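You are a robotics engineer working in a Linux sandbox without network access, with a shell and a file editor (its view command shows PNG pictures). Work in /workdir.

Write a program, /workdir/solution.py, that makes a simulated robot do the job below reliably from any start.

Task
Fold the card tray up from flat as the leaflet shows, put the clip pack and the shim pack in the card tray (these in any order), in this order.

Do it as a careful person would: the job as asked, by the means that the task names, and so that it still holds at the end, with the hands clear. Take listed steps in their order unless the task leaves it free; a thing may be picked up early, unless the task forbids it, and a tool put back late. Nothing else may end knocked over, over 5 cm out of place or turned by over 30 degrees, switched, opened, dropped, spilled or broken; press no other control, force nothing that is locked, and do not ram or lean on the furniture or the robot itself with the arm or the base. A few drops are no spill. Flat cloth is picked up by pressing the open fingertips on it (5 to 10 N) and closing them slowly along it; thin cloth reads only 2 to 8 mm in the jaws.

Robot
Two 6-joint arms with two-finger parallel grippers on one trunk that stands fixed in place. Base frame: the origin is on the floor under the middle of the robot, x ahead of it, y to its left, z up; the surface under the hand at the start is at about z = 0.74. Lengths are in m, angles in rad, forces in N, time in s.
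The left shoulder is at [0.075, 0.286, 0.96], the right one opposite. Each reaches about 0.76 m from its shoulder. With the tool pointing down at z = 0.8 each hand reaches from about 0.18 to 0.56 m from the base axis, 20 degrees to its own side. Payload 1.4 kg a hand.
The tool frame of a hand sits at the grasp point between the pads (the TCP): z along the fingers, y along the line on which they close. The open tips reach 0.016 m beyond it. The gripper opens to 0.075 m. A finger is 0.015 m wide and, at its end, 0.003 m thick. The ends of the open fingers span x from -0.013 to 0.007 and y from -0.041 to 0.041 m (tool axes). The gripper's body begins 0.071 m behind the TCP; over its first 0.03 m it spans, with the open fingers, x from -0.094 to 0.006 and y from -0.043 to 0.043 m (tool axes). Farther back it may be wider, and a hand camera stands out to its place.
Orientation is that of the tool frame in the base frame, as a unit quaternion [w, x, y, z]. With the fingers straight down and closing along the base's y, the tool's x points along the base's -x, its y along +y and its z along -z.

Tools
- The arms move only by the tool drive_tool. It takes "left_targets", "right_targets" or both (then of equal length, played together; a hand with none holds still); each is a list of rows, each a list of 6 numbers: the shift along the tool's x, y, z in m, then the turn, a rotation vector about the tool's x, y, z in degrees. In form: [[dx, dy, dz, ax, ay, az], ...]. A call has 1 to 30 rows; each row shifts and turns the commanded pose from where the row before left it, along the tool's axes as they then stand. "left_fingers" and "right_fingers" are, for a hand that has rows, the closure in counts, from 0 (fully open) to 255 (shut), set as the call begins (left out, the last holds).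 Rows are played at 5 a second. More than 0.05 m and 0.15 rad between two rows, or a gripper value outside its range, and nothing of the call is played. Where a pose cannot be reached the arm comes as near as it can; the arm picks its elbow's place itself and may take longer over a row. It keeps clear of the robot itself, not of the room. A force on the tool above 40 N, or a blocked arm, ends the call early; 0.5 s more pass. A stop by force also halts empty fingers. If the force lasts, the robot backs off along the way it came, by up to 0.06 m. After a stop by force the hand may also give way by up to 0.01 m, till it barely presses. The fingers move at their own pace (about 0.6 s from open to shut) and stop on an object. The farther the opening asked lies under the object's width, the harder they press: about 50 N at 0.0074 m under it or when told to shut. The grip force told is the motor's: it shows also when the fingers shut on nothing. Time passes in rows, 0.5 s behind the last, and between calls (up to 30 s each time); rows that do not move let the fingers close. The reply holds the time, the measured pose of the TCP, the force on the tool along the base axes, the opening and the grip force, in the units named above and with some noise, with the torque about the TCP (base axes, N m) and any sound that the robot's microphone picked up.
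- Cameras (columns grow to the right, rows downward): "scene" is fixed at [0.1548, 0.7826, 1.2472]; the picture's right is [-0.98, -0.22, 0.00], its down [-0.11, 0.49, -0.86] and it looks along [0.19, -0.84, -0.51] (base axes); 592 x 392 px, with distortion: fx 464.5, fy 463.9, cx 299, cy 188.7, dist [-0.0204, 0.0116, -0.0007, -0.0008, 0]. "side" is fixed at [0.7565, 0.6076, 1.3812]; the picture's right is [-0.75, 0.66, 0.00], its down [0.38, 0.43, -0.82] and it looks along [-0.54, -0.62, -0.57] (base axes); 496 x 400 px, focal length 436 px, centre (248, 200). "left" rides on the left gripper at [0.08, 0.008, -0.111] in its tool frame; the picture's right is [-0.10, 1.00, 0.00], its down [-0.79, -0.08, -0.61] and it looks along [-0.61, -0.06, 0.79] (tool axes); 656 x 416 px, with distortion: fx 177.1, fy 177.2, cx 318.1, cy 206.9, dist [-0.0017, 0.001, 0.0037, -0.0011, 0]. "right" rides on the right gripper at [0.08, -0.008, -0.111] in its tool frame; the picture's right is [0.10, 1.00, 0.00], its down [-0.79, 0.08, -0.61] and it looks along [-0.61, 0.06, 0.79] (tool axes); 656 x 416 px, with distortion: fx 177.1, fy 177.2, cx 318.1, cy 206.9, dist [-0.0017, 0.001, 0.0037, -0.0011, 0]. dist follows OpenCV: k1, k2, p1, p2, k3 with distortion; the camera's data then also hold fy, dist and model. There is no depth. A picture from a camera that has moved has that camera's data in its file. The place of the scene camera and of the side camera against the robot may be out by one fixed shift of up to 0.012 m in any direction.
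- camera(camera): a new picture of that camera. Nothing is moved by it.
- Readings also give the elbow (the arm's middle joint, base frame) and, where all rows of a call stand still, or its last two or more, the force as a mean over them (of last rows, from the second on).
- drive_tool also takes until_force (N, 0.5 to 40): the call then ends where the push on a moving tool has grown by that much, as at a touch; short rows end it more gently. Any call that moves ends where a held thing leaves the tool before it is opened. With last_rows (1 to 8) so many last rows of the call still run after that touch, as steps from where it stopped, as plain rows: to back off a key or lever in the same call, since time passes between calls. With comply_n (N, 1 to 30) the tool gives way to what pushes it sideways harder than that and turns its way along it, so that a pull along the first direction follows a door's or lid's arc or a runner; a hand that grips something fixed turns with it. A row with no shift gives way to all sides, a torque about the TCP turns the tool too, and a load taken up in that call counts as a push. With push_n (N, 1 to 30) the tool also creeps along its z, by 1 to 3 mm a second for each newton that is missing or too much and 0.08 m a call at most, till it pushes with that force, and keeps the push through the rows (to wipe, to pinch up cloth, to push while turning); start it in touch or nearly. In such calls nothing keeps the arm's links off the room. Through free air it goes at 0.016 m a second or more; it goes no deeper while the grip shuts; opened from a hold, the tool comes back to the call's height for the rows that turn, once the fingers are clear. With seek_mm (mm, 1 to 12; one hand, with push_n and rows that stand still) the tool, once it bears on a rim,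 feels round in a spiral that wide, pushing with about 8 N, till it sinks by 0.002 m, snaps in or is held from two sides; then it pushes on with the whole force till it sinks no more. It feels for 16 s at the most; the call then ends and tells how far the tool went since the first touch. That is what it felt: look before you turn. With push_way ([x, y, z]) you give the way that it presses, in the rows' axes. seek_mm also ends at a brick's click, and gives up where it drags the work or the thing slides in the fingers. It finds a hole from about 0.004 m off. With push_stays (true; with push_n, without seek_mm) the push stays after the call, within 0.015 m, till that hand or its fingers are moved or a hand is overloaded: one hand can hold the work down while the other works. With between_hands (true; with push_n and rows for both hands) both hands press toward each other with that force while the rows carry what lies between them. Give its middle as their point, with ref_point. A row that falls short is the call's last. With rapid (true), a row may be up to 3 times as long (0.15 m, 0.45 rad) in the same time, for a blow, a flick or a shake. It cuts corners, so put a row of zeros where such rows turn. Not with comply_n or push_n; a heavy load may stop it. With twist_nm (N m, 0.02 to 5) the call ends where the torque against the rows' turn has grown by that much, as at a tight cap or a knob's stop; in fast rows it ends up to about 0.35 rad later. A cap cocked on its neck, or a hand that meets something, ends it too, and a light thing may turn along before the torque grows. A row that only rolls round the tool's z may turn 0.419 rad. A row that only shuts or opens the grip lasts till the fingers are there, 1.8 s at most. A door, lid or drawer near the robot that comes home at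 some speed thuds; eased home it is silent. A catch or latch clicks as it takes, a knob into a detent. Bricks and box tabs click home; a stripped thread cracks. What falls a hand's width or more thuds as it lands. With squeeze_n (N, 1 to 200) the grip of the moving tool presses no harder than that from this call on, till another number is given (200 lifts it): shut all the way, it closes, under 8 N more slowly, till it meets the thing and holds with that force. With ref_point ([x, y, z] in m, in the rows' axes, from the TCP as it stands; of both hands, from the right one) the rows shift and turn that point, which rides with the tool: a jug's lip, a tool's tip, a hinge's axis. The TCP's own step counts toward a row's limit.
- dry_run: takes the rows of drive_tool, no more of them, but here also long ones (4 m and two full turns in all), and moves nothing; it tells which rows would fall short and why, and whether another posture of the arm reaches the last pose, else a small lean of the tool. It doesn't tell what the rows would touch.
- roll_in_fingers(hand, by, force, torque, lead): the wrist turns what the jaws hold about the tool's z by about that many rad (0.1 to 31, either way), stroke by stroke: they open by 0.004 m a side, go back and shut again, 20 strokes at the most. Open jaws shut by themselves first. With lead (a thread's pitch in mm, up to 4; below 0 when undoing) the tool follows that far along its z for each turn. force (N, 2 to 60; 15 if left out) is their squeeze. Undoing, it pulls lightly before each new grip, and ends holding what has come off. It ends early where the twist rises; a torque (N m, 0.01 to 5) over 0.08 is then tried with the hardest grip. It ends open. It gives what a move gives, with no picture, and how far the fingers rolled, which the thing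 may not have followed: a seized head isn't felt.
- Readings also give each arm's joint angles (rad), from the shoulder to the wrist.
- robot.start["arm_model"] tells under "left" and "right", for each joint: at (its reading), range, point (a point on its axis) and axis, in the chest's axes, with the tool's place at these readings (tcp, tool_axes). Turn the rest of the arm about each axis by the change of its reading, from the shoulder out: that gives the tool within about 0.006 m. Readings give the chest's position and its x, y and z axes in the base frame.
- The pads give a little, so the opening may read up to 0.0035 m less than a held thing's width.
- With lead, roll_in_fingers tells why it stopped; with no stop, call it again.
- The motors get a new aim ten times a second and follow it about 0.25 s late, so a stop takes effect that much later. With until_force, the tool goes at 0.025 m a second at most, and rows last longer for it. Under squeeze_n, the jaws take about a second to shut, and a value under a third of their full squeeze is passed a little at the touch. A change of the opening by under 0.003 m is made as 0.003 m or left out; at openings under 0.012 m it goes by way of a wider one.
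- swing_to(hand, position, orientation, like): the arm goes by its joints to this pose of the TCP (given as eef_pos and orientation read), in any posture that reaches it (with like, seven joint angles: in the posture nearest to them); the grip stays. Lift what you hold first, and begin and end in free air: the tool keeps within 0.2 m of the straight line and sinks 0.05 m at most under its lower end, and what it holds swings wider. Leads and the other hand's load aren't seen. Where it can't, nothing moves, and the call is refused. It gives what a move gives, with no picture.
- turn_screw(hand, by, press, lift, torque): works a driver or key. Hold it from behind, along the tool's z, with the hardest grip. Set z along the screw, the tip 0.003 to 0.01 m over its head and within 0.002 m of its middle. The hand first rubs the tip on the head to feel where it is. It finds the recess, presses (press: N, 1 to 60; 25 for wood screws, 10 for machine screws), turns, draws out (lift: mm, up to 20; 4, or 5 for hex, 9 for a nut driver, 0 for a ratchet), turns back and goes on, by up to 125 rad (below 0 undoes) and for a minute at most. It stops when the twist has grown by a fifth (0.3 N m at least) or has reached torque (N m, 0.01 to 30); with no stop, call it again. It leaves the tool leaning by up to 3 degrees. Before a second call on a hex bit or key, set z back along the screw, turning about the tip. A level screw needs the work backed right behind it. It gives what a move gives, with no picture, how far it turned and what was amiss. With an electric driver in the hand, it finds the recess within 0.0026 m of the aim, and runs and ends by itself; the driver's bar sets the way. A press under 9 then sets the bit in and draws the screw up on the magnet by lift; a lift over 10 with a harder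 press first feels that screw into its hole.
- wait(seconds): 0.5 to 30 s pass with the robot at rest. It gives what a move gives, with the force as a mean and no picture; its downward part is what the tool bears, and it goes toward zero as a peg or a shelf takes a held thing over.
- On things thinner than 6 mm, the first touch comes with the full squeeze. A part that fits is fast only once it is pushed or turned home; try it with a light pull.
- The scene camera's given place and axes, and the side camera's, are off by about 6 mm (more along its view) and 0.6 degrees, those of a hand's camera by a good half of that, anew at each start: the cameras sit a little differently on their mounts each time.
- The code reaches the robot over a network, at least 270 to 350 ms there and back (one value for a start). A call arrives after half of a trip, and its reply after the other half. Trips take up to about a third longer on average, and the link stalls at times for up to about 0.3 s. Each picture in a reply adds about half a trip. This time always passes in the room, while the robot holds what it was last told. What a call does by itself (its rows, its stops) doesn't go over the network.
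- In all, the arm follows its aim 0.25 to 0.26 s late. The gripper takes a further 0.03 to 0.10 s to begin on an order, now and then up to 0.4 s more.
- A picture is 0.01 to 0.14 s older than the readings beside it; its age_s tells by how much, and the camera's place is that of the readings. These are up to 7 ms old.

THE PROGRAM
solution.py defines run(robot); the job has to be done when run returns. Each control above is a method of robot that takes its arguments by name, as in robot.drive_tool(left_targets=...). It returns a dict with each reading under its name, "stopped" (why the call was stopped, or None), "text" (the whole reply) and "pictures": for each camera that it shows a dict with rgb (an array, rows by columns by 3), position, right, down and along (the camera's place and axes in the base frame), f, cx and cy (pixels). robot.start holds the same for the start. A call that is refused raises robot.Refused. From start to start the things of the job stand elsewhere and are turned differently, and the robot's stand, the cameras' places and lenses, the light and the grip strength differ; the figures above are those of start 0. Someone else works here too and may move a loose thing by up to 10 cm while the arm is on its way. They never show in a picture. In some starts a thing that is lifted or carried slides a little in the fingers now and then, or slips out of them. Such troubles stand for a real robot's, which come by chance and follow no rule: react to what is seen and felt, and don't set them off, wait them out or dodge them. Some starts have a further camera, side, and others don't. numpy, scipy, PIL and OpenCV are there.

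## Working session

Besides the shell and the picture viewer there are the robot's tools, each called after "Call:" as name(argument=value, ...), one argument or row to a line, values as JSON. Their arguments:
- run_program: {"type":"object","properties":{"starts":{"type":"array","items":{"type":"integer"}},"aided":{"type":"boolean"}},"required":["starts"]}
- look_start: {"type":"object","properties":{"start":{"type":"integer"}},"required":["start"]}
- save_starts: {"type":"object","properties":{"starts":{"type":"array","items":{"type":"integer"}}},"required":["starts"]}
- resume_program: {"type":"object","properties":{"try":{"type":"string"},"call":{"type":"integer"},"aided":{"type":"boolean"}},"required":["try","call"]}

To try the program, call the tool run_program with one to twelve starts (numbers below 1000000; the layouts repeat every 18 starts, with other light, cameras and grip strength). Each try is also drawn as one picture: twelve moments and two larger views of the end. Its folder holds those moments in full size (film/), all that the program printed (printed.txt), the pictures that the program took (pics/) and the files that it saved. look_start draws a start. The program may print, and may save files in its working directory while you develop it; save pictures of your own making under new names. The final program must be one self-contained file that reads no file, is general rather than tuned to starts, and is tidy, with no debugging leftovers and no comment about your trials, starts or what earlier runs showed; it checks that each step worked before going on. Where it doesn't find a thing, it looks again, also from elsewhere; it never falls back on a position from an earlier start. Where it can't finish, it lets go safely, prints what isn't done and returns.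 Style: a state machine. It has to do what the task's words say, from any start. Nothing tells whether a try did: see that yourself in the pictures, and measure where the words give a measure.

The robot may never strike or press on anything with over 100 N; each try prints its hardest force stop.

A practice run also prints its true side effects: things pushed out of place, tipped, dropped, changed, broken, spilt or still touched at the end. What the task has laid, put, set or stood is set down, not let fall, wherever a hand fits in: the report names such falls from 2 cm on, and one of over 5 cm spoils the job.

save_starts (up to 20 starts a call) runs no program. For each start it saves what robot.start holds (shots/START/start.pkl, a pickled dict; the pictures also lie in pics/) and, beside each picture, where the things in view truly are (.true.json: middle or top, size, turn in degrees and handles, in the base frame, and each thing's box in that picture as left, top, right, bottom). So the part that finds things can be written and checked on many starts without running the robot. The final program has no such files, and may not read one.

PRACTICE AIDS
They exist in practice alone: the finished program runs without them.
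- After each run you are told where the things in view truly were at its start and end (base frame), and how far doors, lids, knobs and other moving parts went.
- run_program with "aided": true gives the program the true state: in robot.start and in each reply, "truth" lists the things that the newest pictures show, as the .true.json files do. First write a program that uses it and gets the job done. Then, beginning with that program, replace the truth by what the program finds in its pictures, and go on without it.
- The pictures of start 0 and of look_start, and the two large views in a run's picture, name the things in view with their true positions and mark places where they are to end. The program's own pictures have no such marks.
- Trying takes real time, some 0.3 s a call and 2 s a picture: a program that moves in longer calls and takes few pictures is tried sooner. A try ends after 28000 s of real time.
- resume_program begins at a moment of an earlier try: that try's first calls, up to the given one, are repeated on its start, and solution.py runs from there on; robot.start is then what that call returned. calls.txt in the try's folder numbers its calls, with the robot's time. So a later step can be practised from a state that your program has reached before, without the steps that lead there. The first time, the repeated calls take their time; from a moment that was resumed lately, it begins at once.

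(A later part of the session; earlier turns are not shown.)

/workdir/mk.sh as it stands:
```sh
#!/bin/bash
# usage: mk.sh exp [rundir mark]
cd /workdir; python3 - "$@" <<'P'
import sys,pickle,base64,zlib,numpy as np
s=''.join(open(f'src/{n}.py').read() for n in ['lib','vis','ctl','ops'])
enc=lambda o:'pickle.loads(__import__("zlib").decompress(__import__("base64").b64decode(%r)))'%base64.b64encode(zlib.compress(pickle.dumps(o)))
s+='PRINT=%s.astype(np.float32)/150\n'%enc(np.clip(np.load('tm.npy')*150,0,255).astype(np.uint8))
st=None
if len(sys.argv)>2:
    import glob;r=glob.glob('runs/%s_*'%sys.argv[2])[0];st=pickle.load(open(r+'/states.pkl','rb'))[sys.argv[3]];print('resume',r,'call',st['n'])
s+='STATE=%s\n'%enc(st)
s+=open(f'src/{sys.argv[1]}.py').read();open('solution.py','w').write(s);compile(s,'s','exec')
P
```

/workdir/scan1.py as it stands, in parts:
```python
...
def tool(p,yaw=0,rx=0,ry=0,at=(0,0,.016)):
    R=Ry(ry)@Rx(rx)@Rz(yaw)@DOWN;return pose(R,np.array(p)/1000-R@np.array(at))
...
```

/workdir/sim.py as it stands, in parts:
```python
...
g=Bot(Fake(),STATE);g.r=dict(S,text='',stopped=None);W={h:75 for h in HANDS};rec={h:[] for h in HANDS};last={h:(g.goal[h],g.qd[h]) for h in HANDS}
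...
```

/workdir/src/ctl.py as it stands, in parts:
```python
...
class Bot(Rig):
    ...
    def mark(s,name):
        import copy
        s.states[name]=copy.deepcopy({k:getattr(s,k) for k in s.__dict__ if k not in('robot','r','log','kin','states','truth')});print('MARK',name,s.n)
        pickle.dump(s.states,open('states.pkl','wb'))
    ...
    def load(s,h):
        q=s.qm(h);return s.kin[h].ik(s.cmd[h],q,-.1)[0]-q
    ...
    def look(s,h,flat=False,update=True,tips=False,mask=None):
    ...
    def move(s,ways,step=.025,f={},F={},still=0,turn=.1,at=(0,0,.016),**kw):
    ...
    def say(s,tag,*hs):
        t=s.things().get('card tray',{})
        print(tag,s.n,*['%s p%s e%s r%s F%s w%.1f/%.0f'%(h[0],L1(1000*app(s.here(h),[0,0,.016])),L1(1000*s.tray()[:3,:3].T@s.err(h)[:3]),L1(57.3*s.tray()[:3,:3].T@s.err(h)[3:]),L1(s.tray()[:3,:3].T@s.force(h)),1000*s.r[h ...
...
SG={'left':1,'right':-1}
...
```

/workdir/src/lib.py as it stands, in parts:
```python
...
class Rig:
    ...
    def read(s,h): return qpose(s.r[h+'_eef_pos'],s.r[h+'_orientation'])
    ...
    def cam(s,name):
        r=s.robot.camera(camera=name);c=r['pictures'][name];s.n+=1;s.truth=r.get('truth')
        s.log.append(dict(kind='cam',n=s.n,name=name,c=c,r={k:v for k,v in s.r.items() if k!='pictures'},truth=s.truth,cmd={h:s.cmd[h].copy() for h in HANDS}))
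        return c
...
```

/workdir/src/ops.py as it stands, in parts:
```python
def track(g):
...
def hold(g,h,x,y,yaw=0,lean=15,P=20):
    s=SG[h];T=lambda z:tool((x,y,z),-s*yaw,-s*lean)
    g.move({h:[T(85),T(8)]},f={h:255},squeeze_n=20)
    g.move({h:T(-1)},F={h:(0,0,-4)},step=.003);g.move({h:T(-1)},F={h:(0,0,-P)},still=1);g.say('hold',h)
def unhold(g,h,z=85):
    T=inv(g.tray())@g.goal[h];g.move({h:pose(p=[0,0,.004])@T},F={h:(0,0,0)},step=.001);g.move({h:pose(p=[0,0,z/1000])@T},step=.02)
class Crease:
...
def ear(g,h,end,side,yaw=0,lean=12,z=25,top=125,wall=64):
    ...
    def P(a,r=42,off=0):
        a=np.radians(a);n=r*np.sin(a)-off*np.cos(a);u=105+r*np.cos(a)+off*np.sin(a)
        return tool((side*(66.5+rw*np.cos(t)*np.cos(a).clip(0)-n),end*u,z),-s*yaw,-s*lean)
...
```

```bash
cd /workdir && cat src/ctl.py
```

```text
LAG=np.array([.005,.023,.015,.015,.013,.012]);KP=np.array([80,80,80,10,10,10.])
PRI=np.r_[[.02,.025,.025,.03,.03,.04],[.003]*3,[.02]*3,[.005]*3,[.012]*3,[.004,.006,.012],[.004,.002,.002,.003,.003,.003]]
NP=len(PRI);TOP=.743
def twist(A,B): return np.r_[B[:3,3]-A[:3,3],logr(B[:3,:3]@A[:3,:3].T)]
def L1(v): return '('+' '.join('%.1f'%x for x in v)+')'
class Abort(Exception): pass
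class Bot(Rig):
    def lost(s,h):
        if s.r['stopped'] and ('(%s hand)'%h not in s.r['stopped']) and 'hand)' in s.r['stopped']: return
        s.sync(h)
        if not s.r['stopped'] or 'held thing' not in s.r['stopped']: raise Abort('lost '+h)
    def sync(s,h): s.cmd[h]=s.read(h);s.goal[h]=s.now(h);s.qd[h]=s.qm(h);s.F[h]=np.zeros(6);s.sg[h]=np.zeros(6)
    def __init__(s,robot,state=None):
        super().__init__(robot,state and state['model'])
        s.x=np.zeros(3+2*NP);s.P=np.diag(np.r_[.02,.02,.1,PRI,PRI]**2)
        s.mount={h:np.zeros(6) for h in HANDS};s.tips={h:[] for h in HANDS};s.goal={};s.qd={h:s.q(h) for h in HANDS};s.sg={h:np.zeros(6) for h in HANDS}
        s.bias={h:np.zeros(6) for h in HANDS};s.F={h:np.zeros(6) for h in HANDS};s.flip=1;s.states={}
        if state: s.__dict__.update(state)
        else: s.goal={h:s.read(h) for h in HANDS}
    def mark(s,name):
        import copy
        s.states[name]=copy.deepcopy({k:getattr(s,k) for k in s.__dict__ if k not in('robot','r','log','kin','states','truth')});print('MARK',name,s.n)
        pickle.dump(s.states,open('states.pkl','wb'))
    def par(s,h,x=None): i=3+NP*HANDS.index(h);return (s.x if x is None else x)[i:i+NP]
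    def qm(s,h): return s.kin[h].ik(s.read(h),s.q(h),-.1)[0]
    def load(s,h):
        q=s.qm(h);return s.kin[h].ik(s.cmd[h],q,-.1)[0]-q
    def true(s,h,q,x=None,sg=0):
        p=s.par(h,x);k=s.kin[h];_,ax,pt=k.chain(q)
        com=np.array([(pt[2]+pt[1])/2,(pt[3]+pt[2])/2,pt[5]]);W=np.array([1.5,1.2,1.3])[:,None]*[0,0,-9.8]
        dq=p[:6]+p[21:27]*sg
        for j in(1,2,3): dq[j]+=p[17+j]*ax[j]@np.cross(com[j-1:]-pt[j],W[j-1:]).sum(0)
        T=k.fk(q+dq)@pose(rot(p[9:12]),p[6:9]);R=rot(p[15:18]);o=np.array([.35,0,.8])
        return pose(R,p[12:15]+o-R@o)@T
    def tray(s,x=None):
        x=s.x if x is None else x;return pose(rot([0,0,x[2]]),[x[0],x[1],TOP])
    def now(s,h): return s.true(h,s.qm(h),sg=np.tanh(s.load(h)/.005))
    def here(s,h): return inv(s.tray())@s.now(h)
    def look(s,h,flat=False,update=True,tips=False,mask=None):
        c=s.cam(h);X=inv(campose(c))@s.read(h)
        if tips:
            t=tips_seen(c,X,s.r[h+'_grip_width'])
            if t: s.tips[h]+=t;s.mount[h]=mount_fix(c,X,s.tips[h])
        X=X@pose(rot(s.mount[h][3:]),s.mount[h][:3]);q=s.qm(h);sg=np.tanh(s.load(h)/.005)
        f=lambda x:X@inv(s.true(h,q,x,sg))@s.tray(x)
        T0=f(s.x);T=T0@pose(Rz(-90*s.flip))
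        if flat: T,cc,H=align(c,T,BLANK,1,[12,12,8,8,5,5,3,2])
        T,cc,H=align(c,T,PRINT,2,[2,1.5,1] if flat else [6,4,4,2,2,1.5,1],top=1.5,prior=(.01,.04),mask=mask)
        G=np.kron(np.eye(2),Rz(-90*s.flip));H=G@H@G.T;T=T@pose(Rz(90*s.flip));c['T']=T;c['X']=X
        d=lambda A:(lambda D:np.r_[D[:3,3],logr(D[:3,:3])])(inv(T0)@A)
        z=d(T);e=(inv(T)@X)[:3,3]-(inv(T0)@X)[:3,3]
        print('look',h,s.n,'cc %.2f'%cc,'tip moves',(e*1000).round(1),np.degrees(z[3:]).round(1))
        if update and cc>.7:
            J=np.array([d(f(s.x+1e-5*u))/1e-5 for u in np.eye(len(s.x))]).T
            Rm=np.linalg.inv(H)+np.diag(np.r_[[.0005]*3,[.003]*3]**2)
            K=s.P@J.T@np.linalg.inv(J@s.P@J.T+Rm);s.x=s.x+K@z;s.P=s.P-K@J@s.P
        return c
    def loosen(s,a=.004): s.P[:3,:3]+=np.diag([a,a,a*8])**2
    def solve(s,h,T,q):
        for _ in range(3):
            G=s.kin[h].fk(q)@inv(s.true(h,q))@T;q,e=s.kin[h].ik(G,q,.03)
        if e>.004: raise Abort('UNREACH %s %.4f %s'%(h,e,q.round(2)))
        return q
    def cmds(s,h,path,F=None):
        out=[];F0=np.r_[s.F[h],0,0,0][:6];F=F0 if F is None else np.array(F,float)
        for i,T in enumerate(path):
            q=s.solve(h,T,s.qd[h]);s.sg[h]=np.clip(s.sg[h]+(q-s.qd[h])/.003,-1,1);s.qd[h]=q
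            f=F0+(F-F0)*min(1,(i+1)/min(len(path),4))
            out.append(s.kin[h].fk(np.clip(q+.85*LAG*s.sg[h]+s.bias[h]+s.kin[h].jac(q)[1].T@f/KP,*s.kin[h].rng.T)))
        s.goal[h]=path[-1];s.F[h]=F
        return s.line(s.cmd[h],out,.049,.145)
    def move(s,ways,step=.025,f={},F={},still=0,turn=.1,at=(0,0,.016),**kw):
        "ways, forces in the tray's frame"
        Tr=s.tray();P={}
        for h,w in ways.items():
            w=[w] if isinstance(w,np.ndarray) else w
            W=None
            if h in F:
                W=Tr[:3,:3]@np.array(F[h],float);W=np.r_[W,np.cross(Tr[:3,:3]@w[-1][:3,:3]@np.array(at),W)]
            p=s.cmds(h,s.line(s.goal[h],[Tr@T for T in w],step,turn),W);P[h]=p+[p[-1]]*still
        return s.play(P,f,**kw)
    def err(s,h): return twist(s.goal[h],s.now(h))
    def settle(s,h,tol=.001,n=3):
        for i in range(n):
            e=s.err(h)
            if np.linalg.norm(e[:3])<tol: break
            qm=s.qm(h);l=s.load(h);d=-np.linalg.solve(s.kin[h].jac(qm)[1],e);s.qd[h]=qm+d
            big=np.abs(d)>.0015;sg=np.sign(d)
            l=np.where(big,sg*np.maximum(l*sg,.8*LAG),l);s.sg[h]=np.where(big,sg,s.sg[h])
            s.play({h:s.line(s.cmd[h],[s.kin[h].fk(qm+d*big+l)],.049,.145)})
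        return s.err(h)
    def say(s,tag,*hs):
        t=s.things().get('card tray',{})
        print(tag,s.n,*['%s p%s e%s r%s F%s w%.1f/%.0f'%(h[0],L1(1000*app(s.here(h),[0,0,.016])),L1(1000*s.tray()[:3,:3].T@s.err(h)[:3]),L1(57.3*s.tray()[:3,:3].T@s.err(h)[3:]),L1(s.tray()[:3,:3].T@s.force(h)),1000*s.r[h+'_grip_width'],s.r[h+'_gripper_force']) for h in hs],'|',s.angles(),*([(*np.round(np.array(t['centre'])*1000).astype(int).tolist(),int(t['yaw']),t['tilt'])] if t else []))
BLANK=blank_template(1)
def tool(p,yaw=0,rx=0,ry=0,at=(0,0,.016)):
    "tip at p (mm, tray frame); rx, ry: lean about the tray's X, Y"
    R=Ry(ry)@Rx(rx)@Rz(yaw)@DOWN;return pose(R,np.array(p)/1000-R@np.array(at))
def calibrate(g):
    t=g.things()['card tray'];yaw=t['yaw'];g.flip=1 if yaw<0 else -1
    g.x[:3]=[*t['centre'][:2],np.radians(yaw+90*g.flip)]
    g.move({h:inv(g.tray())@pose(Rz(-sg*20)@DOWN,[.3,sg*.3,.92]) for h,sg in(('left',1),('right',-1))},step=.04)
    for h,sg in(('left',1),('right',-1)):
        home=inv(g.tray())@g.goal[h]
        for p,yaw,rx,ry in[((30,30,90),-20,0,-15),((0,20,40),-80,-10,-10),((-30,60,30),-70,0,-30),((50,40,30),10,-15,0),((20,-10,50),-40,-25,-10)]:
            g.move({h:tool((p[0],sg*p[1],p[2]),sg*yaw,sg*rx,ry)},f={h:0},step=.035);g.look(h,flat=True,tips=True);g.say('cal',h)
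        g.move({h:home},step=.04)
    print(g.mount)
SG={'left':1,'right':-1}
def drag(g,x,y,yaw):
    both=lambda f:{h:f(SG[h]) for h in HANDS}
    g.move(both(lambda s:[tool((0,s*130,60),-s*45),tool((0,s*130,8),-s*45)]),f=both(lambda s:0))
    g.move(both(lambda s:tool((0,s*130,-1),-s*45)),F=both(lambda s:(0,0,-5)),step=.003);g.say('press','left','right')
    A=g.tray();a={h:g.here(h) for h in HANDS};D=inv(A)@pose(Rz(yaw),[x,y,TOP]);d=D[:2,3]/np.linalg.norm(D[:2,3])
    g.move(both(lambda s:D@tool((0,s*130,-1),-s*45)),F=both(lambda s:(*d*1.5,-5)),step=.01);g.say('dragged','left','right')
    g.move(both(lambda s:D@tool((0,s*130,-1),-s*45)),F=both(lambda s:(0,0,-5)),still=1)
    p=[app(g.now(h),[0,0,.016]) for h in HANDS];p0=[app(A@a[h],[0,0,.016]) for h in HANDS]
    ang=lambda p:np.arctan2(*(p[0]-p[1])[1::-1]);g.x[2]+=ang(p)-ang(p0);g.x[:2]+=(np.mean(p,0)-np.mean(p0,0))[:2];g.loosen(.1)
    g.move(both(lambda s:[tool((0,s*130,10),-s*45),tool((0,s*130,60),-s*45,0,0)]),F=both(lambda s:(0,0,0)),step=.015)
    for h in HANDS: g.look(h,flat=True)
    print(g.x[:3])
def run(robot):
    g=Bot(robot,STATE)
    try: job(g)
    except Abort as e: print('ABORT',e)
    finally: g.mark('end');g.save()
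```

```bash
cd /workdir && cat src/ops.py && cat src/vis.py && cat src/hull.py
```

```text
def track(g):
    t=g.things().get('card tray')
    if not t: return
    e=g.things().get('card tray left outer wall'),g.things().get('card tray right outer wall');yaw=np.radians(t['yaw'])
    if all(e):
        d=np.subtract(e[0]['pivot'],e[1]['pivot']);yaw+=(np.arctan2(d[1],d[0])-yaw+np.pi/2)%np.pi-np.pi/2
    p=np.r_[t['centre'][:2],yaw]
    if hasattr(g,'tp'): g.x[:3]+=p-g.tp
    g.tp=p
def hold(g,h,x,y,yaw=0,lean=15,P=20):
    s=SG[h];T=lambda z:tool((x,y,z),-s*yaw,-s*lean)
    g.move({h:[T(85),T(8)]},f={h:255},squeeze_n=20)
    g.move({h:T(-1)},F={h:(0,0,-4)},step=.003);g.move({h:T(-1)},F={h:(0,0,-P)},still=1);g.say('hold',h)
def unhold(g,h,z=85):
    T=inv(g.tray())@g.goal[h];g.move({h:pose(p=[0,0,.004])@T},F={h:(0,0,0)},step=.001);g.move({h:pose(p=[0,0,z/1000])@T},step=.02)
class Crease:
    def __init__(s,h,out,p,yaw,lean):
        s.h=h;s.C=pose(Rz(out),np.array(p)/1000);s.yaw=yaw;s.lean=lean
    def fin(s,w): return np.array((.004,np.sign(s.yaw)*w/2000,.016))
    def T(s,x,z,a,w): return s.C@tool((x,0,z),s.yaw,np.interp(a,[0,42],s.lean),-a,s.fin(w))
    def go(s,g,x,z,a,w,P=None,wp=None,**kw):
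        F={} if P is None else {s.h:(0,0,-P)};g.move({s.h:s.T(x,z,a,w)},F=F,at=s.fin(w if wp is None else wp),**kw)
    def tip(s,g,w): return 1000*app(inv(s.C)@g.here(s.h),s.fin(w))[[0,2]]
def longwall(h,side,Y=70,lean=None):
    s=SG[h];return Crease(h,90-90*side,(66.5*side,s*Y,0),-90*s*side,-s*side*np.array(lean or((10,0) if side>0 else(10,30))))
def pinch(g,c,top=42,d=7,P=24,S=18,z0=40,wait=6):
    h=c.h;W=lambda:1000*g.r[h+'_grip_width']+2
    g.move({h:[c.T(-d,z0,8,75),c.T(-d,20,-3,75),c.T(-d,8,-3,75)]},f={h:0})
    c.go(g,-d,-1,-3,75,4,0,step=.003);c.go(g,-d,-1,-3,75,P,30,still=1)
    c.go(g,-d,-1,-3,75,f={h:255},squeeze_n=S,still=1);g.say('pinch',h)
    x=min(0,62-W());a=0
    for b in np.linspace(0,top,4)[1:]:
        if W()<54: break
        a=b;c.go(g,x,-1,a,W(),np.interp(a,[15,42],[P,17]),turn=.04,f={h:255},squeeze_n=S+a/100);g.say('lift%d'%a,h)
    ok=W()>50
    if wait and ok: g.took(g.robot.wait(seconds=wait),'wait')
    c.go(g,x,1,a,W(),0,f={h:0},still=2);c.go(g,x-6,30,max(8,a*.6),75,step=.015);track(g);g.say('off',h)
    return ok
def straddle(g,c,rest,over=35,P=6):
    h=c.h;L=61.5;H=L*np.sin(np.radians(rest));W=lambda:1000*g.r[h+'_grip_width'];w0=L*np.cos(np.radians(rest))
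    x=w0/2-37.5;g.move({h:[c.T(x,H+15,-2,75),c.T(x,8,-2,75)]},f={h:0});c.go(g,x,-1,-2,75,P,0,step=.003)
    for w in np.linspace(w0,0,5)[:-1]:
        t=max(np.radians(rest),np.arctan2(H,max(w,H*.7)));z=L*np.sin(t)-H
        c.go(g,L*np.cos(t)-w/2 if w>H*.7 else z/np.tan(t)+w/2,z-1,0,0,P,f={h:255*(1-w/75)},squeeze_n=50,step=.005,still=1);g.say('w%d'%w,h)
    c.go(g,5,z,0,0,P,f={h:255},squeeze_n=50,step=.006,still=2);g.say('shut',h)
    x,z=c.tip(g,W());t=np.radians(np.arange(20,91.));t=t[np.argmin(abs((L*np.sin(t)-z)/np.tan(t)-max(W()-2.4,0)))];x0=z/np.tan(t);print('theta',np.degrees(t))
    R=lambda a:c.go(g,x0*np.cos(a)-z*np.sin(a),x0*np.sin(a)+z*np.cos(a),np.degrees(a),W(),P+3 if a>0 else 1,turn=.06,step=.006,still=2,f={h:255},squeeze_n=50+a)
    R(0.001);R(np.radians(over));g.say('over',h);R(0);g.say('back',h)
    c.go(g,18,z,0,0,0,f={h:60},step=.007,still=2);c.go(g,25,75,5,0,step=.02);track(g);g.say('up',h)
def angle(g,side):
    t=[t for n,t in g.things().items() if n in('card tray front wall','card tray back wall') and side*app(inv(g.tray()),t['centre'])[0]>0]
    return t[0]['now']
def ear(g,h,end,side,yaw=0,lean=12,z=25,top=125,wall=64):
    s=SG[h];t=np.radians(wall);rw=(z+15)/np.sin(t)
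    def P(a,r=42,off=0):
        a=np.radians(a);n=r*np.sin(a)-off*np.cos(a);u=105+r*np.cos(a)+off*np.sin(a)
        return tool((side*(66.5+rw*np.cos(t)*np.cos(a).clip(0)-n),end*u,z),-s*yaw,-s*lean)
    o=P(0,42,32);g.move({h:[pose(p=[0,0,.06])@o,o]},f={h:255},squeeze_n=20)
    for a in np.linspace(0,top,5)[1:]: g.move({h:[P(a-15,42,8),P(a,42,8)]},step=.01,still=1);g.say('ear%d'%a,h)
    g.move({h:[P(90,42,12),pose(p=[0,0,.06])@P(70,42,15)]},step=.015);g.say('up',h)
OUT=[(0,128),(104.8,128),(104.8,126.3),(141.5,123),(165.5,110.6),(165.5,73),(163,70),(105,70),(105,67.7),(171.3,67.7),(171.3,64.2),(237.3,61),(237.3,0)]
def blank_template(s=1,W=260,H=150):
    k=8;im=np.ones(((2*H*s+1)*k,(2*W*s+1)*k),np.float32)
    def px(P): return np.round((np.array(P,float)+[W,H])*s*k+(k-1)/2).astype(np.int32)
    for a in(1,-1):
        for b in(1,-1):
            cv2.fillPoly(im,[px(np.array([(0,0)]+OUT)*[a,b])],0)
    for a in(1,-1):
        for b in(1,-1):
            cv2.fillPoly(im,[px(np.array([(98.7,21.3),(103.3,21.3),(103.3,49),(98.7,49)])*[a,b])],1)
    P=[(a*(79.2+6*np.cos(t)),b*(46.4+6*np.sin(t))) for a,b,ts in[(1,1,1),(-1,1,-1),(-1,-1,1),(1,-1,-1)] for t in np.linspace(0,np.pi/2,6)[::ts]]
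    cv2.polylines(im,[px(P)],True,1,int(1.6*s*k))
    return cv2.resize(im,(2*W*s+1,2*H*s+1),interpolation=cv2.INTER_AREA)
def noncard(c):
    if 'nc' not in c:
        f=c['rgb'].astype(np.float32)+2
        x=(f[...,0]-f[...,2])/(f[...,0]+f[...,2]);lum=f.mean(2)
        xs=cv2.GaussianBlur(x,(0,0),1.5);ls=cv2.GaussianBlur(lum,(0,0),1.5)
        m=(xs>.13)&(ls>60)&(f[...,2]>.35*f[...,1]);x0=np.median(x[m]) if m.any() else .2;l0=np.median(lum[m]) if m.any() else 120
        c['nc']=np.clip((x0-x)/.22,-.3,2).astype(np.float32)
        dark=cv2.morphologyEx(((xs<x0*.5)&(ls<.72*l0)).astype(np.uint8),cv2.MORPH_OPEN,np.ones((7,7),np.uint8))
        c['ok']=1-cv2.dilate(dark,np.ones((9,9),np.uint8)).astype(np.float32)
        thick=cv2.morphologyEx((xs<x0*.5).astype(np.uint8),cv2.MORPH_OPEN,np.ones((11,11),np.uint8))
        c['ok2']=np.minimum(c['ok'],1-cv2.dilate(thick,np.ones((7,7),np.uint8)))
    return c['nc']
def rectify(c,T,U,V,img):
    m=project(c,app(T,np.stack([U,V,0*U],-1))).astype(np.float32)
    return [cv2.remap(i,m[...,0],m[...,1],cv2.INTER_LINEAR) for i in img]
def align(c,T,tm,s,sigs,mask=None,key='ok',prior=(.02,.1),top=1.):
    "T: tray top in camera frame"
    H,W=tm.shape;U,V=np.meshgrid((np.arange(W)-(W-1)/2)/s/1000,(np.arange(H)-(H-1)/2)/s/1000)
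    nc=np.minimum(noncard(c),top)
    for sg in sigs:
        a,ok=rectify(c,T,U,V,[nc,c[key]]);ok=(ok>.99).astype(np.float32)
        if mask is not None: ok=ok*mask
        B=lambda x:cv2.GaussianBlur(x,(0,0),sg*s)
        w=B(ok);A=B(a*ok)/(w+1e-4);M=B(tm*ok)/(w+1e-4)
        gy,gx=np.gradient((A+M)/2,1/s/1000);C=inv(T)[:3,3]
        st=max(1,int(sg*s/1.5));sel=np.zeros_like(ok,bool);sel[::st,::st]=1;sel&=(w>.8)&(ok>0)
        u,v,gx,gy=U[sel],V[sel],gx[sel],gy[sel];gz=(gx*(u-C[0])+gy*(v-C[1]))/C[2]
        J=np.stack([gx,gy,gz,gz*v,-gz*u,gy*u-gx*v,-M[sel],-1+0*u,-u,-v],1);e=(M-A)[sel]
        wt=np.ones(len(e))/(1+((u-C[0])**2+(v-C[1])**2+C[2]**2)/.15**2)
        w2=wt
        for _ in range(3):
            Hs=(J.T*w2)@J/.1**2/10+np.diag([prior[0]**-2]*3+[prior[1]**-2]*3+[10,10,1,1]);x=np.linalg.solve(Hs,(J.T*w2)@e/.1**2/10)
            w2=wt/(1+((e-J@x)/.15)**2)
        T=T@pose(rot(x[3:6]),x[:3])
    cc=np.corrcoef(A[sel],M[sel])[0,1] if sel.sum()>20 else 0
    return T,cc,Hs[:6,:6]
def find_tip(c,guess,up):
    "pixel of a dark finger's end near guess; up: unit pixel direction along the finger"
    k=4;side=np.array([-up[1],up[0]]);a,b=np.meshgrid(np.arange(-20*k,20*k+1)/k,np.arange(-18*k,26*k+1)/k)
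    m=(guess+a[...,None]*side-b[...,None]*up).astype(np.float32)
    im=cv2.remap(c['rgb'].astype(np.float32).mean(2),m[...,0],m[...,1],cv2.INTER_CUBIC)
    lo=np.percentile(im[-6*k:],8);hi=np.median(im[:20*k])
    if hi<lo*1.5: return None
    n,lab=cv2.connectedComponents((im<(lo+hi)/2).astype(np.uint8))
    cnt=np.bincount(lab[-1],minlength=n);cnt[0]=0
    if cnt.max()==0: return None
    M=lab==cnt.argmax();top=np.nonzero(M.sum(1)>=1.5*k)[0][0]
    if top<2: return None
    r=M[top+2*k:top+5*k]
    if not 3*k<r.sum(1).mean()<10*k: return None
    return guess+a[0][np.nonzero(r)[1]].mean()*side-b[top,0]*up
def tips_seen(c,X,width,T=(.006,.0017,.0155)):
    out=[]
    for sg in(1,-1):
        P=np.array([T[0],sg*(width/2+T[1]),T[2]]);g=project(c,app(X,P));up=g-project(c,app(X,P-[.003,0,.01]));up/=np.linalg.norm(up)
        p=find_tip(c,g,up)
        if p is None: return None
        out.append((P,p))
    return out
def mount_fix(c,X,seen):
    f=lambda x:np.r_[np.concatenate([project(c,app(X@pose(rot(x[3:]),x[:3]),P))-p for P,p in seen])/.3,x[:3]/.003,x[3:]/.006]
    return least_squares(f,np.zeros(6),x_scale=.003).x
def hull(w,n=5):
    t=np.linspace(0,1,n);P=[]
    def box(a,b):
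        for s in t:
            (x0,x1,y0,y1,z)=np.array(a)+(np.array(b)-a)*s
            P.extend((x,y,z) for x in np.linspace(x0,x1,5) for y in np.linspace(y0,y1,3))
    for s in(1,-1):
        box((3,7,s*w/2,s*(w/2+3),16),(-90,7,s*w/2,s*(w/2+20),-55));box((-98,7,s*w/2,s*(w/2+30),-58),(-98,7,s*w/2,s*(w/2+30),-72))
    box((-94,6,-43,43,-71),(-94,6,-43,43,-101));box((-75,30,-45,45,-101),(-50,30,-35,35,-170));box((55,98,-22,22,-98),(55,105,-22,22,-150))
    return np.array(P)/1000
```

```bash
cd /workdir && cat sim.py && cat mont.py && cat src/e10.py && ls runs | tail -5 && ls runs/034* && tail -40 runs/034*/printed.txt | cut -c1-220
```

```text
import sys,pickle,numpy as np
from scipy.spatial import cKDTree
exec(open('solution.py').read());exec(open('src/hull.py').read())
S=pickle.load(open('shots/6/start.pkl','rb'));S['truth']=[]
class Fake:
    start=S;Refused=Exception
    def wait(s,**k): return g.r
g=Bot(Fake(),STATE);g.r=dict(S,text='',stopped=None);W={h:75 for h in HANDS};rec={h:[] for h in HANDS};last={h:(g.goal[h],g.qd[h]) for h in HANDS}
so=Bot.solve
def solve(s,h,T,q):
    try: q=so(s,h,T,q)
    except Abort as e: print('   ',s.n+1,e);sys.exit()
    rec[h].append((T,q));return q
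def arm(h,T,q):
    _,A,P=g.kin[h].chain(q);return np.array([P[2]+(P[3]-P[2])*t for t in np.linspace(0,1,8)]+[(P[3]+P[4])/2,P[4],P[5]])
def play(s,paths,fingers={},**kw):
    for h,f in fingers.items(): W[h]=75*(1-f/255) if kw.get("squeeze_n",200)>25 else 62
    m=dict(jl=9,jc=9,body=9,table=9,hh=9)
    for h,p in paths.items():
        q=last[h][1]
        for T in p:
            q,e=g.kin[h].ik(T,q);r=g.kin[h].rng;m['jc']=min(m['jc'],np.minimum(q-r[:,0],r[:,1]-q).min());P=app(T,hull(W[h]));m['body']=min(m['body'],np.maximum(P[:,0]-.155,P[:,2]-.91).min())
        s.cmd[h]=p[-1]
    for k in range(max(len(r) for r in rec.values())):
        C={}
        for h in HANDS:
            if k<len(rec[h]):
                last[h]=T,q=rec[h][k];r=g.kin[h].rng;m['jl']=min(m['jl'],np.minimum(q-r[:,0],r[:,1]-q).min());H=hull(W[h]);m['table']=min(m['table'],app(T,H[H[:,2]<-.01])[:,2].min()-.743)
            T,q=last[h];C[h]=(app(T,hull(W[h])),arm(h,T,q))
        d=lambda a,b:cKDTree(a).query(b)[0].min();(a,b),(c,e)=C.values()
        m['hh']=min(m['hh'],d(a,c),d(a,e)-.04,d(b,c)-.04,d(b,e)-.08)
    for h in HANDS:
        rec[h].clear();T=g.kin[h].fk(last[h][1]);s.r[h+'_eef_pos']=T[:3,3];s.r[h+'_orientation']=quat(T);s.r[h+'_joint angles']=np.insert(last[h][1],2,0);s.r[h+'_grip_width']=W[h]/1000
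    s.n+=1;bad=m['jl']<.08 or m['jc']<.02 or m['body']<.01 or m['table']<.008 or m['hh']<.015
    if bad or '-v' in sys.argv: print(s.n,'BAD' if bad else '',list(paths),' '.join('%s %.3f'%x for x in m.items()))
    return s.r
Bot.solve=solve;Bot.play=play;Bot.look=Bot.cam=Bot.mark=Bot.save=lambda *a,**k:None;Bot.say=lambda s,t,*a:print('  ',t,s.n) if '-v' in sys.argv else None;Bot.took=lambda *a:None
job(g);print('done',g.n)
import sys,glob,pickle,cv2,numpy as np
# mont.py run n1,n2.. [scale] [crop x0,y0,x1,y1]
r=glob.glob('runs/%s_*'%sys.argv[1])[0];d=pickle.load(open(r+'/log.pkl','rb'))
C=[e for e in d['log'] if e['kind']=='cam']
if sys.argv[2].startswith('-'): C=C[int(sys.argv[2]):]
elif ':' in sys.argv[2]: a,b=map(int,sys.argv[2].split(':'));C=[e for e in C if a<=e['n']<=b]
elif sys.argv[2]!='all': C=[e for e in C if str(e['n']) in sys.argv[2].split(',')]
sc=float(sys.argv[3]) if len(sys.argv)>3 else 1
ims=[]
for e in C:
    im=np.zeros((416,656,3),np.uint8);a=e['c']['rgb'][:416,:656,::-1];im[:a.shape[0],:a.shape[1]]=a
    if len(sys.argv)>4: x0,y0,x1,y1=map(int,sys.argv[4].split(','));im=im[y0:y1,x0:x1]
    im=cv2.resize(im,None,fx=sc,fy=sc,interpolation=cv2.INTER_CUBIC if sc>1 else cv2.INTER_AREA);cv2.putText(im,'%d %s'%(e['n'],e['name']),(3,15),0,.55,(0,255,255),1);ims.append(im)
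k=max(1,min(len(ims),1990//ims[0].shape[1]))
if len(ims)==4 and k==3:k=2
while len(ims)%k: ims.append(ims[0]*0)
cv2.imwrite('v/a.png',np.vstack([np.hstack(ims[i:i+k]) for i in range(0,len(ims),k)]))
def trial(g,c,share,S,P,d,a0):
    h=c.h;W=lambda:1000*g.r[h+'_grip_width']+2;wp=75-150*share
    g.move({h:[c.T(-d,25,a0,75),c.T(-d,8,a0,75)]},f={h:0})
    c.go(g,-d,-1,a0,75,4,0,step=.003);c.go(g,-d,-1,a0,75,P,wp,still=1);e0=g.tray()[:3,:3].T@g.err(h)[:3]*1000
    c.go(g,-d,-1,a0,75,f={h:255},squeeze_n=S,still=1);w0=W();x=min(0,62-W())
    c.go(g,x,-1,12,W(),P,turn=.04,f={h:255},squeeze_n=S+.1)
    print(share,S,P,d,a0,'ex %.1f w %.1f %.1f'%(e0[0],w0,W()),g.r[h+'_gripper_force'],g.angles())
    c.go(g,x,2,12,W(),0,f={h:0},still=2);c.go(g,x-6,25,5,75,step=.015);track(g)
def job(g):
    g.move({'right':tool((0,-250,100),20)});track(g)
    for side in(1,-1):
      for share,S,P,d,a0 in[(.3,10,24,6,-3),(.3,16,24,6,-3),(.3,22,24,6,-3),(.15,16,24,6,-3),(.3,16,18,6,-3),(.3,16,24,2,-3),(.4,16,24,6,-4)]:
        trial(g,longwall('left',side),share,S,P,d,a0)
030_start6
031_start6
032_start6
033_start6
034_start6
calls.txt
film
film.png
log.pkl
pics
printed.txt
solution.py
states.pkl
pinch 66 l p(94.6 64.0 -6.8) e(-2.5 -2.3 -4.4) r(0.8 -0.7 -1.1) F(-1.3 0.0 25.8) w69.1/16 | LbE=1 LfE=-1 RbE=1 b=7 f=64 (395, -40, 742, -87, 0)
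lift14 67 l p(94.7 67.6 3.8) e(3.0 1.9 -4.3) r(-1.2 0.3 -0.2) F(1.9 0.3 18.4) w65.0/11 | LbE=1 LfE=-1 RbE=1 b=26 f=64 (395, -40, 741, -87, 0)
lift28 68 l p(94.0 67.8 8.9) e(7.2 2.2 -6.0) r(-1.7 0.2 -0.3) F(6.5 -0.9 15.0) w58.9/18 | LbE=1 LfE=-1 RbE=1 b=39 f=64 (395, -40, 741, -87, 0)
lift42 69 l p(84.0 68.2 13.8) e(4.2 2.6 -5.4) r(-2.1 1.2 0.3) F(4.8 -1.5 13.4) w57.3/17 | LbE=1 LfE=-1 RbE=1 b=52 f=64 (390, -42, 741, -85, 0)
off 72 l p(100.3 59.7 44.1) e(0.7 -2.8 -2.2) r(0.3 -1.2 -0.3) F(-3.6 3.3 0.5) w74.9/0 | LbE=1 LfE=-1 RbE=1 b=27 f=64 (384, -43, 741, -83, 0)
MARK p1 72
w54 75 l p(94.2 62.6 -0.4) e(0.4 1.6 -0.6) r(-0.4 0.5 0.6) F(6.4 -3.4 5.8) w54.7/1 | LbE=1 LfE=-1 RbE=1 b=28 f=64 (380, -45, 742, -83, 0)
w41 76 l p(89.4 64.9 6.4) e(-7.2 3.6 -0.3) r(0.7 1.1 0.5) F(-5.6 5.4 1.9) w41.0/1 | LbE=1 LfE=-1 RbE=1 b=36 f=64 (377, -43, 741, -83, 0)
STOP 77 stopped in row 3 (left hand): the held thing left the tool; the commanded pose is now the measured one
w27 77 l p(90.1 63.9 17.1) e(0.0 0.0 0.0) r(0.0 0.0 0.0) F(1.2 -1.4 2.1) w26.6/4 | LbE=1 LfE=-1 RbE=1 b=48 f=64 (378, -43, 742, -83, 0)
STOP 78 stopped in row 3 (left hand): the held thing left the tool; the commanded pose is now the measured one
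w13 78 l p(78.4 64.2 27.0) e(0.0 0.0 0.0) r(0.0 0.0 0.0) F(0.4 -1.6 0.6) w14.6/6 | LbE=1 LfE=-1 RbE=1 b=63 f=63 (374, -43, 741, -83, 0)
shut 79 l p(69.1 65.2 31.7) e(-2.1 4.1 8.1) r(-0.2 1.1 0.9) F(4.0 -2.4 9.1) w2.1/59 | LbE=1 LfE=-1 RbE=1 b=88 f=63 (381, -42, 741, -82, 0)
theta 90.0
over 81 l p(42.3 65.3 20.3) e(-6.6 4.0 -6.0) r(1.0 1.2 -0.8) F(2.3 -3.0 6.7) w1.9/59 | LbE=1 LfE=-1 RbE=1 b=124 f=63 (379, -41, 742, -83, 0)
back 82 l p(65.7 58.8 32.0) e(-1.8 -2.4 0.3) r(0.1 -0.4 -0.6) F(-4.7 3.8 1.9) w1.9/59 | LbE=1 LfE=-1 RbE=1 b=91 f=63 (384, -48, 741, -83, 0)
up 84 l p(96.7 68.1 71.5) e(-0.0 5.0 -4.6) r(0.5 0.5 -0.0) F(3.4 -1.9 -1.0) w57.8/0 | LbE=1 LfE=-1 RbE=1 b=65 f=63 (381, -48, 742, -82, 0)
MARK w1 84
MARK end 86
```

View /workdir/start0/pics/000_side.png

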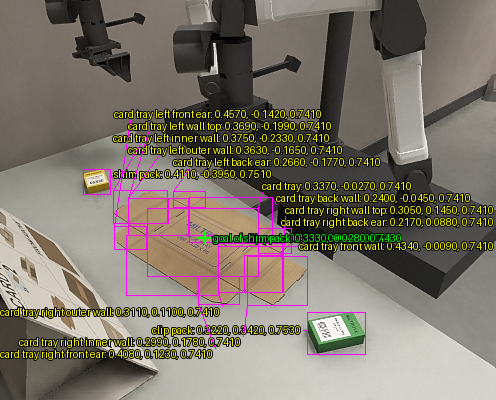

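```bash
cd /workdir && ls runs/034*/film && python3 mont.py 034 -4 1 && cat src/e9.py && python3 - <<'P'
import pickle
d=pickle.load(open('runs/034_start6/log.pkl','rb'))
e=[e for e in d['log'] if e['kind']=='cam'][-1]
for t in e['truth']: print(t)
P
```

```text
00_117s.png
01_124s.png
02_131s.png
03_131s.png
04_139s.png
05_146s.png
06_157s.png
07_169s.png
08_179s.png
09_179s.png
10_190s.png
11_198s.png
def job(g):
    side=1;h='left'
    g.move({h:inv(g.tray())@g.goal[h]},F={h:(0,0,0)},f={h:0},still=2);g.move({h:pose(p=[0,0,.03])@inv(g.tray())@g.goal[h]});track(g)
    for k in range(3):
        if pinch(g,longwall('left',side),z0=40): break
    g.mark('p%d'%side)
    for k in range(2):
        r=angle(g,side) if g.truth else 20+40*k
        if r<58: straddle(g,longwall('left',side,65,(17,17)),r)
    g.mark('w%d'%side);g.cam('side');g.cam('left')
{'name': 'card tray', 'centre': [0.381, -0.048, 0.742], 'size': [0.216, 0.133, 0.003], 'yaw': -82.0, 'tilt': 0, 'foot_top_z': [0.74, 0.743]}
{'name': 'clip pack', 'centre': [0.43, 0.351, 0.753], 'size': [0.052, 0.085, 0.026], 'yaw': -19.0, 'tilt': 0, 'foot_top_z': [0.74, 0.766]}
{'name': 'card tray inside', 'top': [0.385, -0.047, 0.743], 'size': [0.172, 0.106], 'yaw': -82.0}
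{'name': 'shim pack', 'centre': [0.593, -0.368, 0.751], 'size': [0.055, 0.075, 0.022], 'yaw': -32.0, 'tilt': 0, 'foot_top_z': [0.74, 0.762]}
{'name': 'card tray left back ear', 'centre': [0.44, 0.097, 0.769], 'handles': [[0.434, 0.121, 0.766]], 'moves': 'turns', 'axis': [0.42, 0.06, 0.91], 'pivot': [0.445, 0.067, 0.771], 'now': 0.8, 'shut_open': [90.0, 0.0]}
{'name': 'card tray back wall', 'centre': [0.46, -0.037, 0.77], 'moves': 'turns', 'axis': [0.14, -0.99, 0.0], 'pivot': [0.446, -0.039, 0.742], 'now': 64.8, 'shut_open': [90.0, 0.0]}
{'name': 'card tray right inner wall', 'centre': [0.41, -0.255, 0.742], 'handles': [[0.413, -0.278, 0.742]], 'moves': 'turns', 'axis': [-0.99, -0.14, 0.0], 'pivot': [0.406, -0.224, 0.742], 'now': -0.0, 'shut_open': [90.0, 0.0]}
{'name': 'card tray right wall top', 'centre': [0.405, -0.221, 0.742], 'moves': 'turns', 'axis': [-0.99, -0.14, 0.0], 'pivot': [0.405, -0.218, 0.742], 'now': 0.0, 'shut_open': [90.0, 0.0]}
{'name': 'card tray left outer wall', 'centre': [0.361, 0.091, 0.742], 'moves': 'turns', 'axis': [0.99, 0.14, 0.0], 'pivot': [0.365, 0.059, 0.742], 'now': -0.0, 'shut_open': [90.0, 0.0]}
{'name': 'card tray right outer wall', 'centre': [0.4, -0.187, 0.742], 'moves': 'turns', 'axis': [-0.99, -0.14, 0.0], 'pivot': [0.396, -0.155, 0.741], 'now': 0.0, 'shut_open': [90.0, 0.0]}
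{'name': 'card tray right front ear', 'centre': [0.32, -0.193, 0.768], 'handles': [[0.325, -0.217, 0.765]], 'moves': 'turns', 'axis': [-0.45, -0.06, 0.89], 'pivot': [0.315, -0.163, 0.77], 'now': 0.0, 'shut_open': [90.0, 0.0]}
{'name': 'card tray right back ear', 'centre': [0.478, -0.17, 0.769], 'handles': [[0.479, -0.195, 0.766]], 'moves': 'turns', 'axis': [-0.42, -0.06, -0.91], 'pivot': [0.475, -0.141, 0.771], 'now': 0.9, 'shut_open': [90.0, 0.0]}
{'name': 'card tray left wall top', 'centre': [0.356, 0.125, 0.742], 'moves': 'turns', 'axis': [0.99, 0.14, 0.0], 'pivot': [0.357, 0.122, 0.741], 'now': 0.1, 'shut_open': [90.0, 0.0]}
{'name': 'card tray left inner wall', 'centre': [0.351, 0.159, 0.742], 'handles': [[0.348, 0.182, 0.742]], 'moves': 'turns', 'axis': [0.99, 0.14, 0.0], 'pivot': [0.356, 0.128, 0.742], 'now': 0.1, 'shut_open': [90.0, 0.0]}
{'name': 'card tray left front ear', 'centre': [0.282, 0.074, 0.768], 'handles': [[0.28, 0.099, 0.764]], 'moves': 'turns', 'axis': [0.45, 0.06, -0.89], 'pivot': [0.286, 0.044, 0.77], 'now': -1.2, 'shut_open': [90.0, 0.0]}
{'name': 'card tray front wall', 'centre': [0.301, -0.059, 0.77], 'moves': 'turns', 'axis': [-0.14, 0.99, 0.0], 'pivot': [0.315, -0.057, 0.742], 'now': 63.1, 'shut_open': [90.0, 0.0]}
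```

View /workdir/v/a.png

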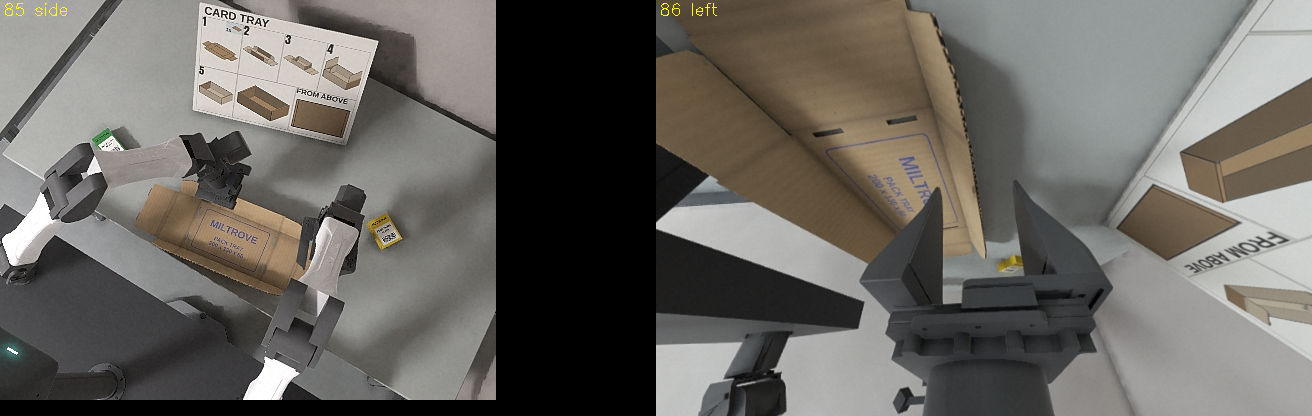

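```bash
cd /workdir && python3 - <<'P'
s=open('src/ops.py').read()
i=s.index('def ear(')
s=s[:i]+'''def ear(g,h,side,lean=32,z=28):
    s=SG[h];P=lambda v,u,z=z:tool((side*v,s*u,z),-s*90,-s*lean)
    g.move({h:[P(120,152,80),P(120,152)]},f={h:255},squeeze_n=20,step=.03)
    for w in[[(80,150)],[(55,140)],[(42,115)],[(42,85),(45,70)]]:
        g.move({h:[P(*p) for p in w]},step=.01,still=1);g.say('ear',h)
    g.move({h:[P(40,115),P(38,138,50),P(38,145,80)]},step=.015);g.say('up',h)
'''
open('src/ops.py','w').write(s)
P
cat > src/e11.py <<'P'
def job(g):
    g.move({'left':tool((0,160,90),-90,-25)},f={'left':0},still=2);track(g);g.look('left')
    for h,o in(('left','right'),('right','left')):
        hold(g,o,0,SG[o]*30)
        for side in(1,-1): ear(g,h,side)
        g.cam('side');g.cam(h)
        unhold(g,o);track(g)
        g.move({o:tool((0,SG[o]*160,90),-SG[o]*90,-SG[o]*25)},f={o:0},still=2);g.look(o)
        g.mark('e'+h)
P
./mk.sh e11 034 w1 && python3 sim.py
```

```text
resume runs/034_start6 call 84
done 121
```

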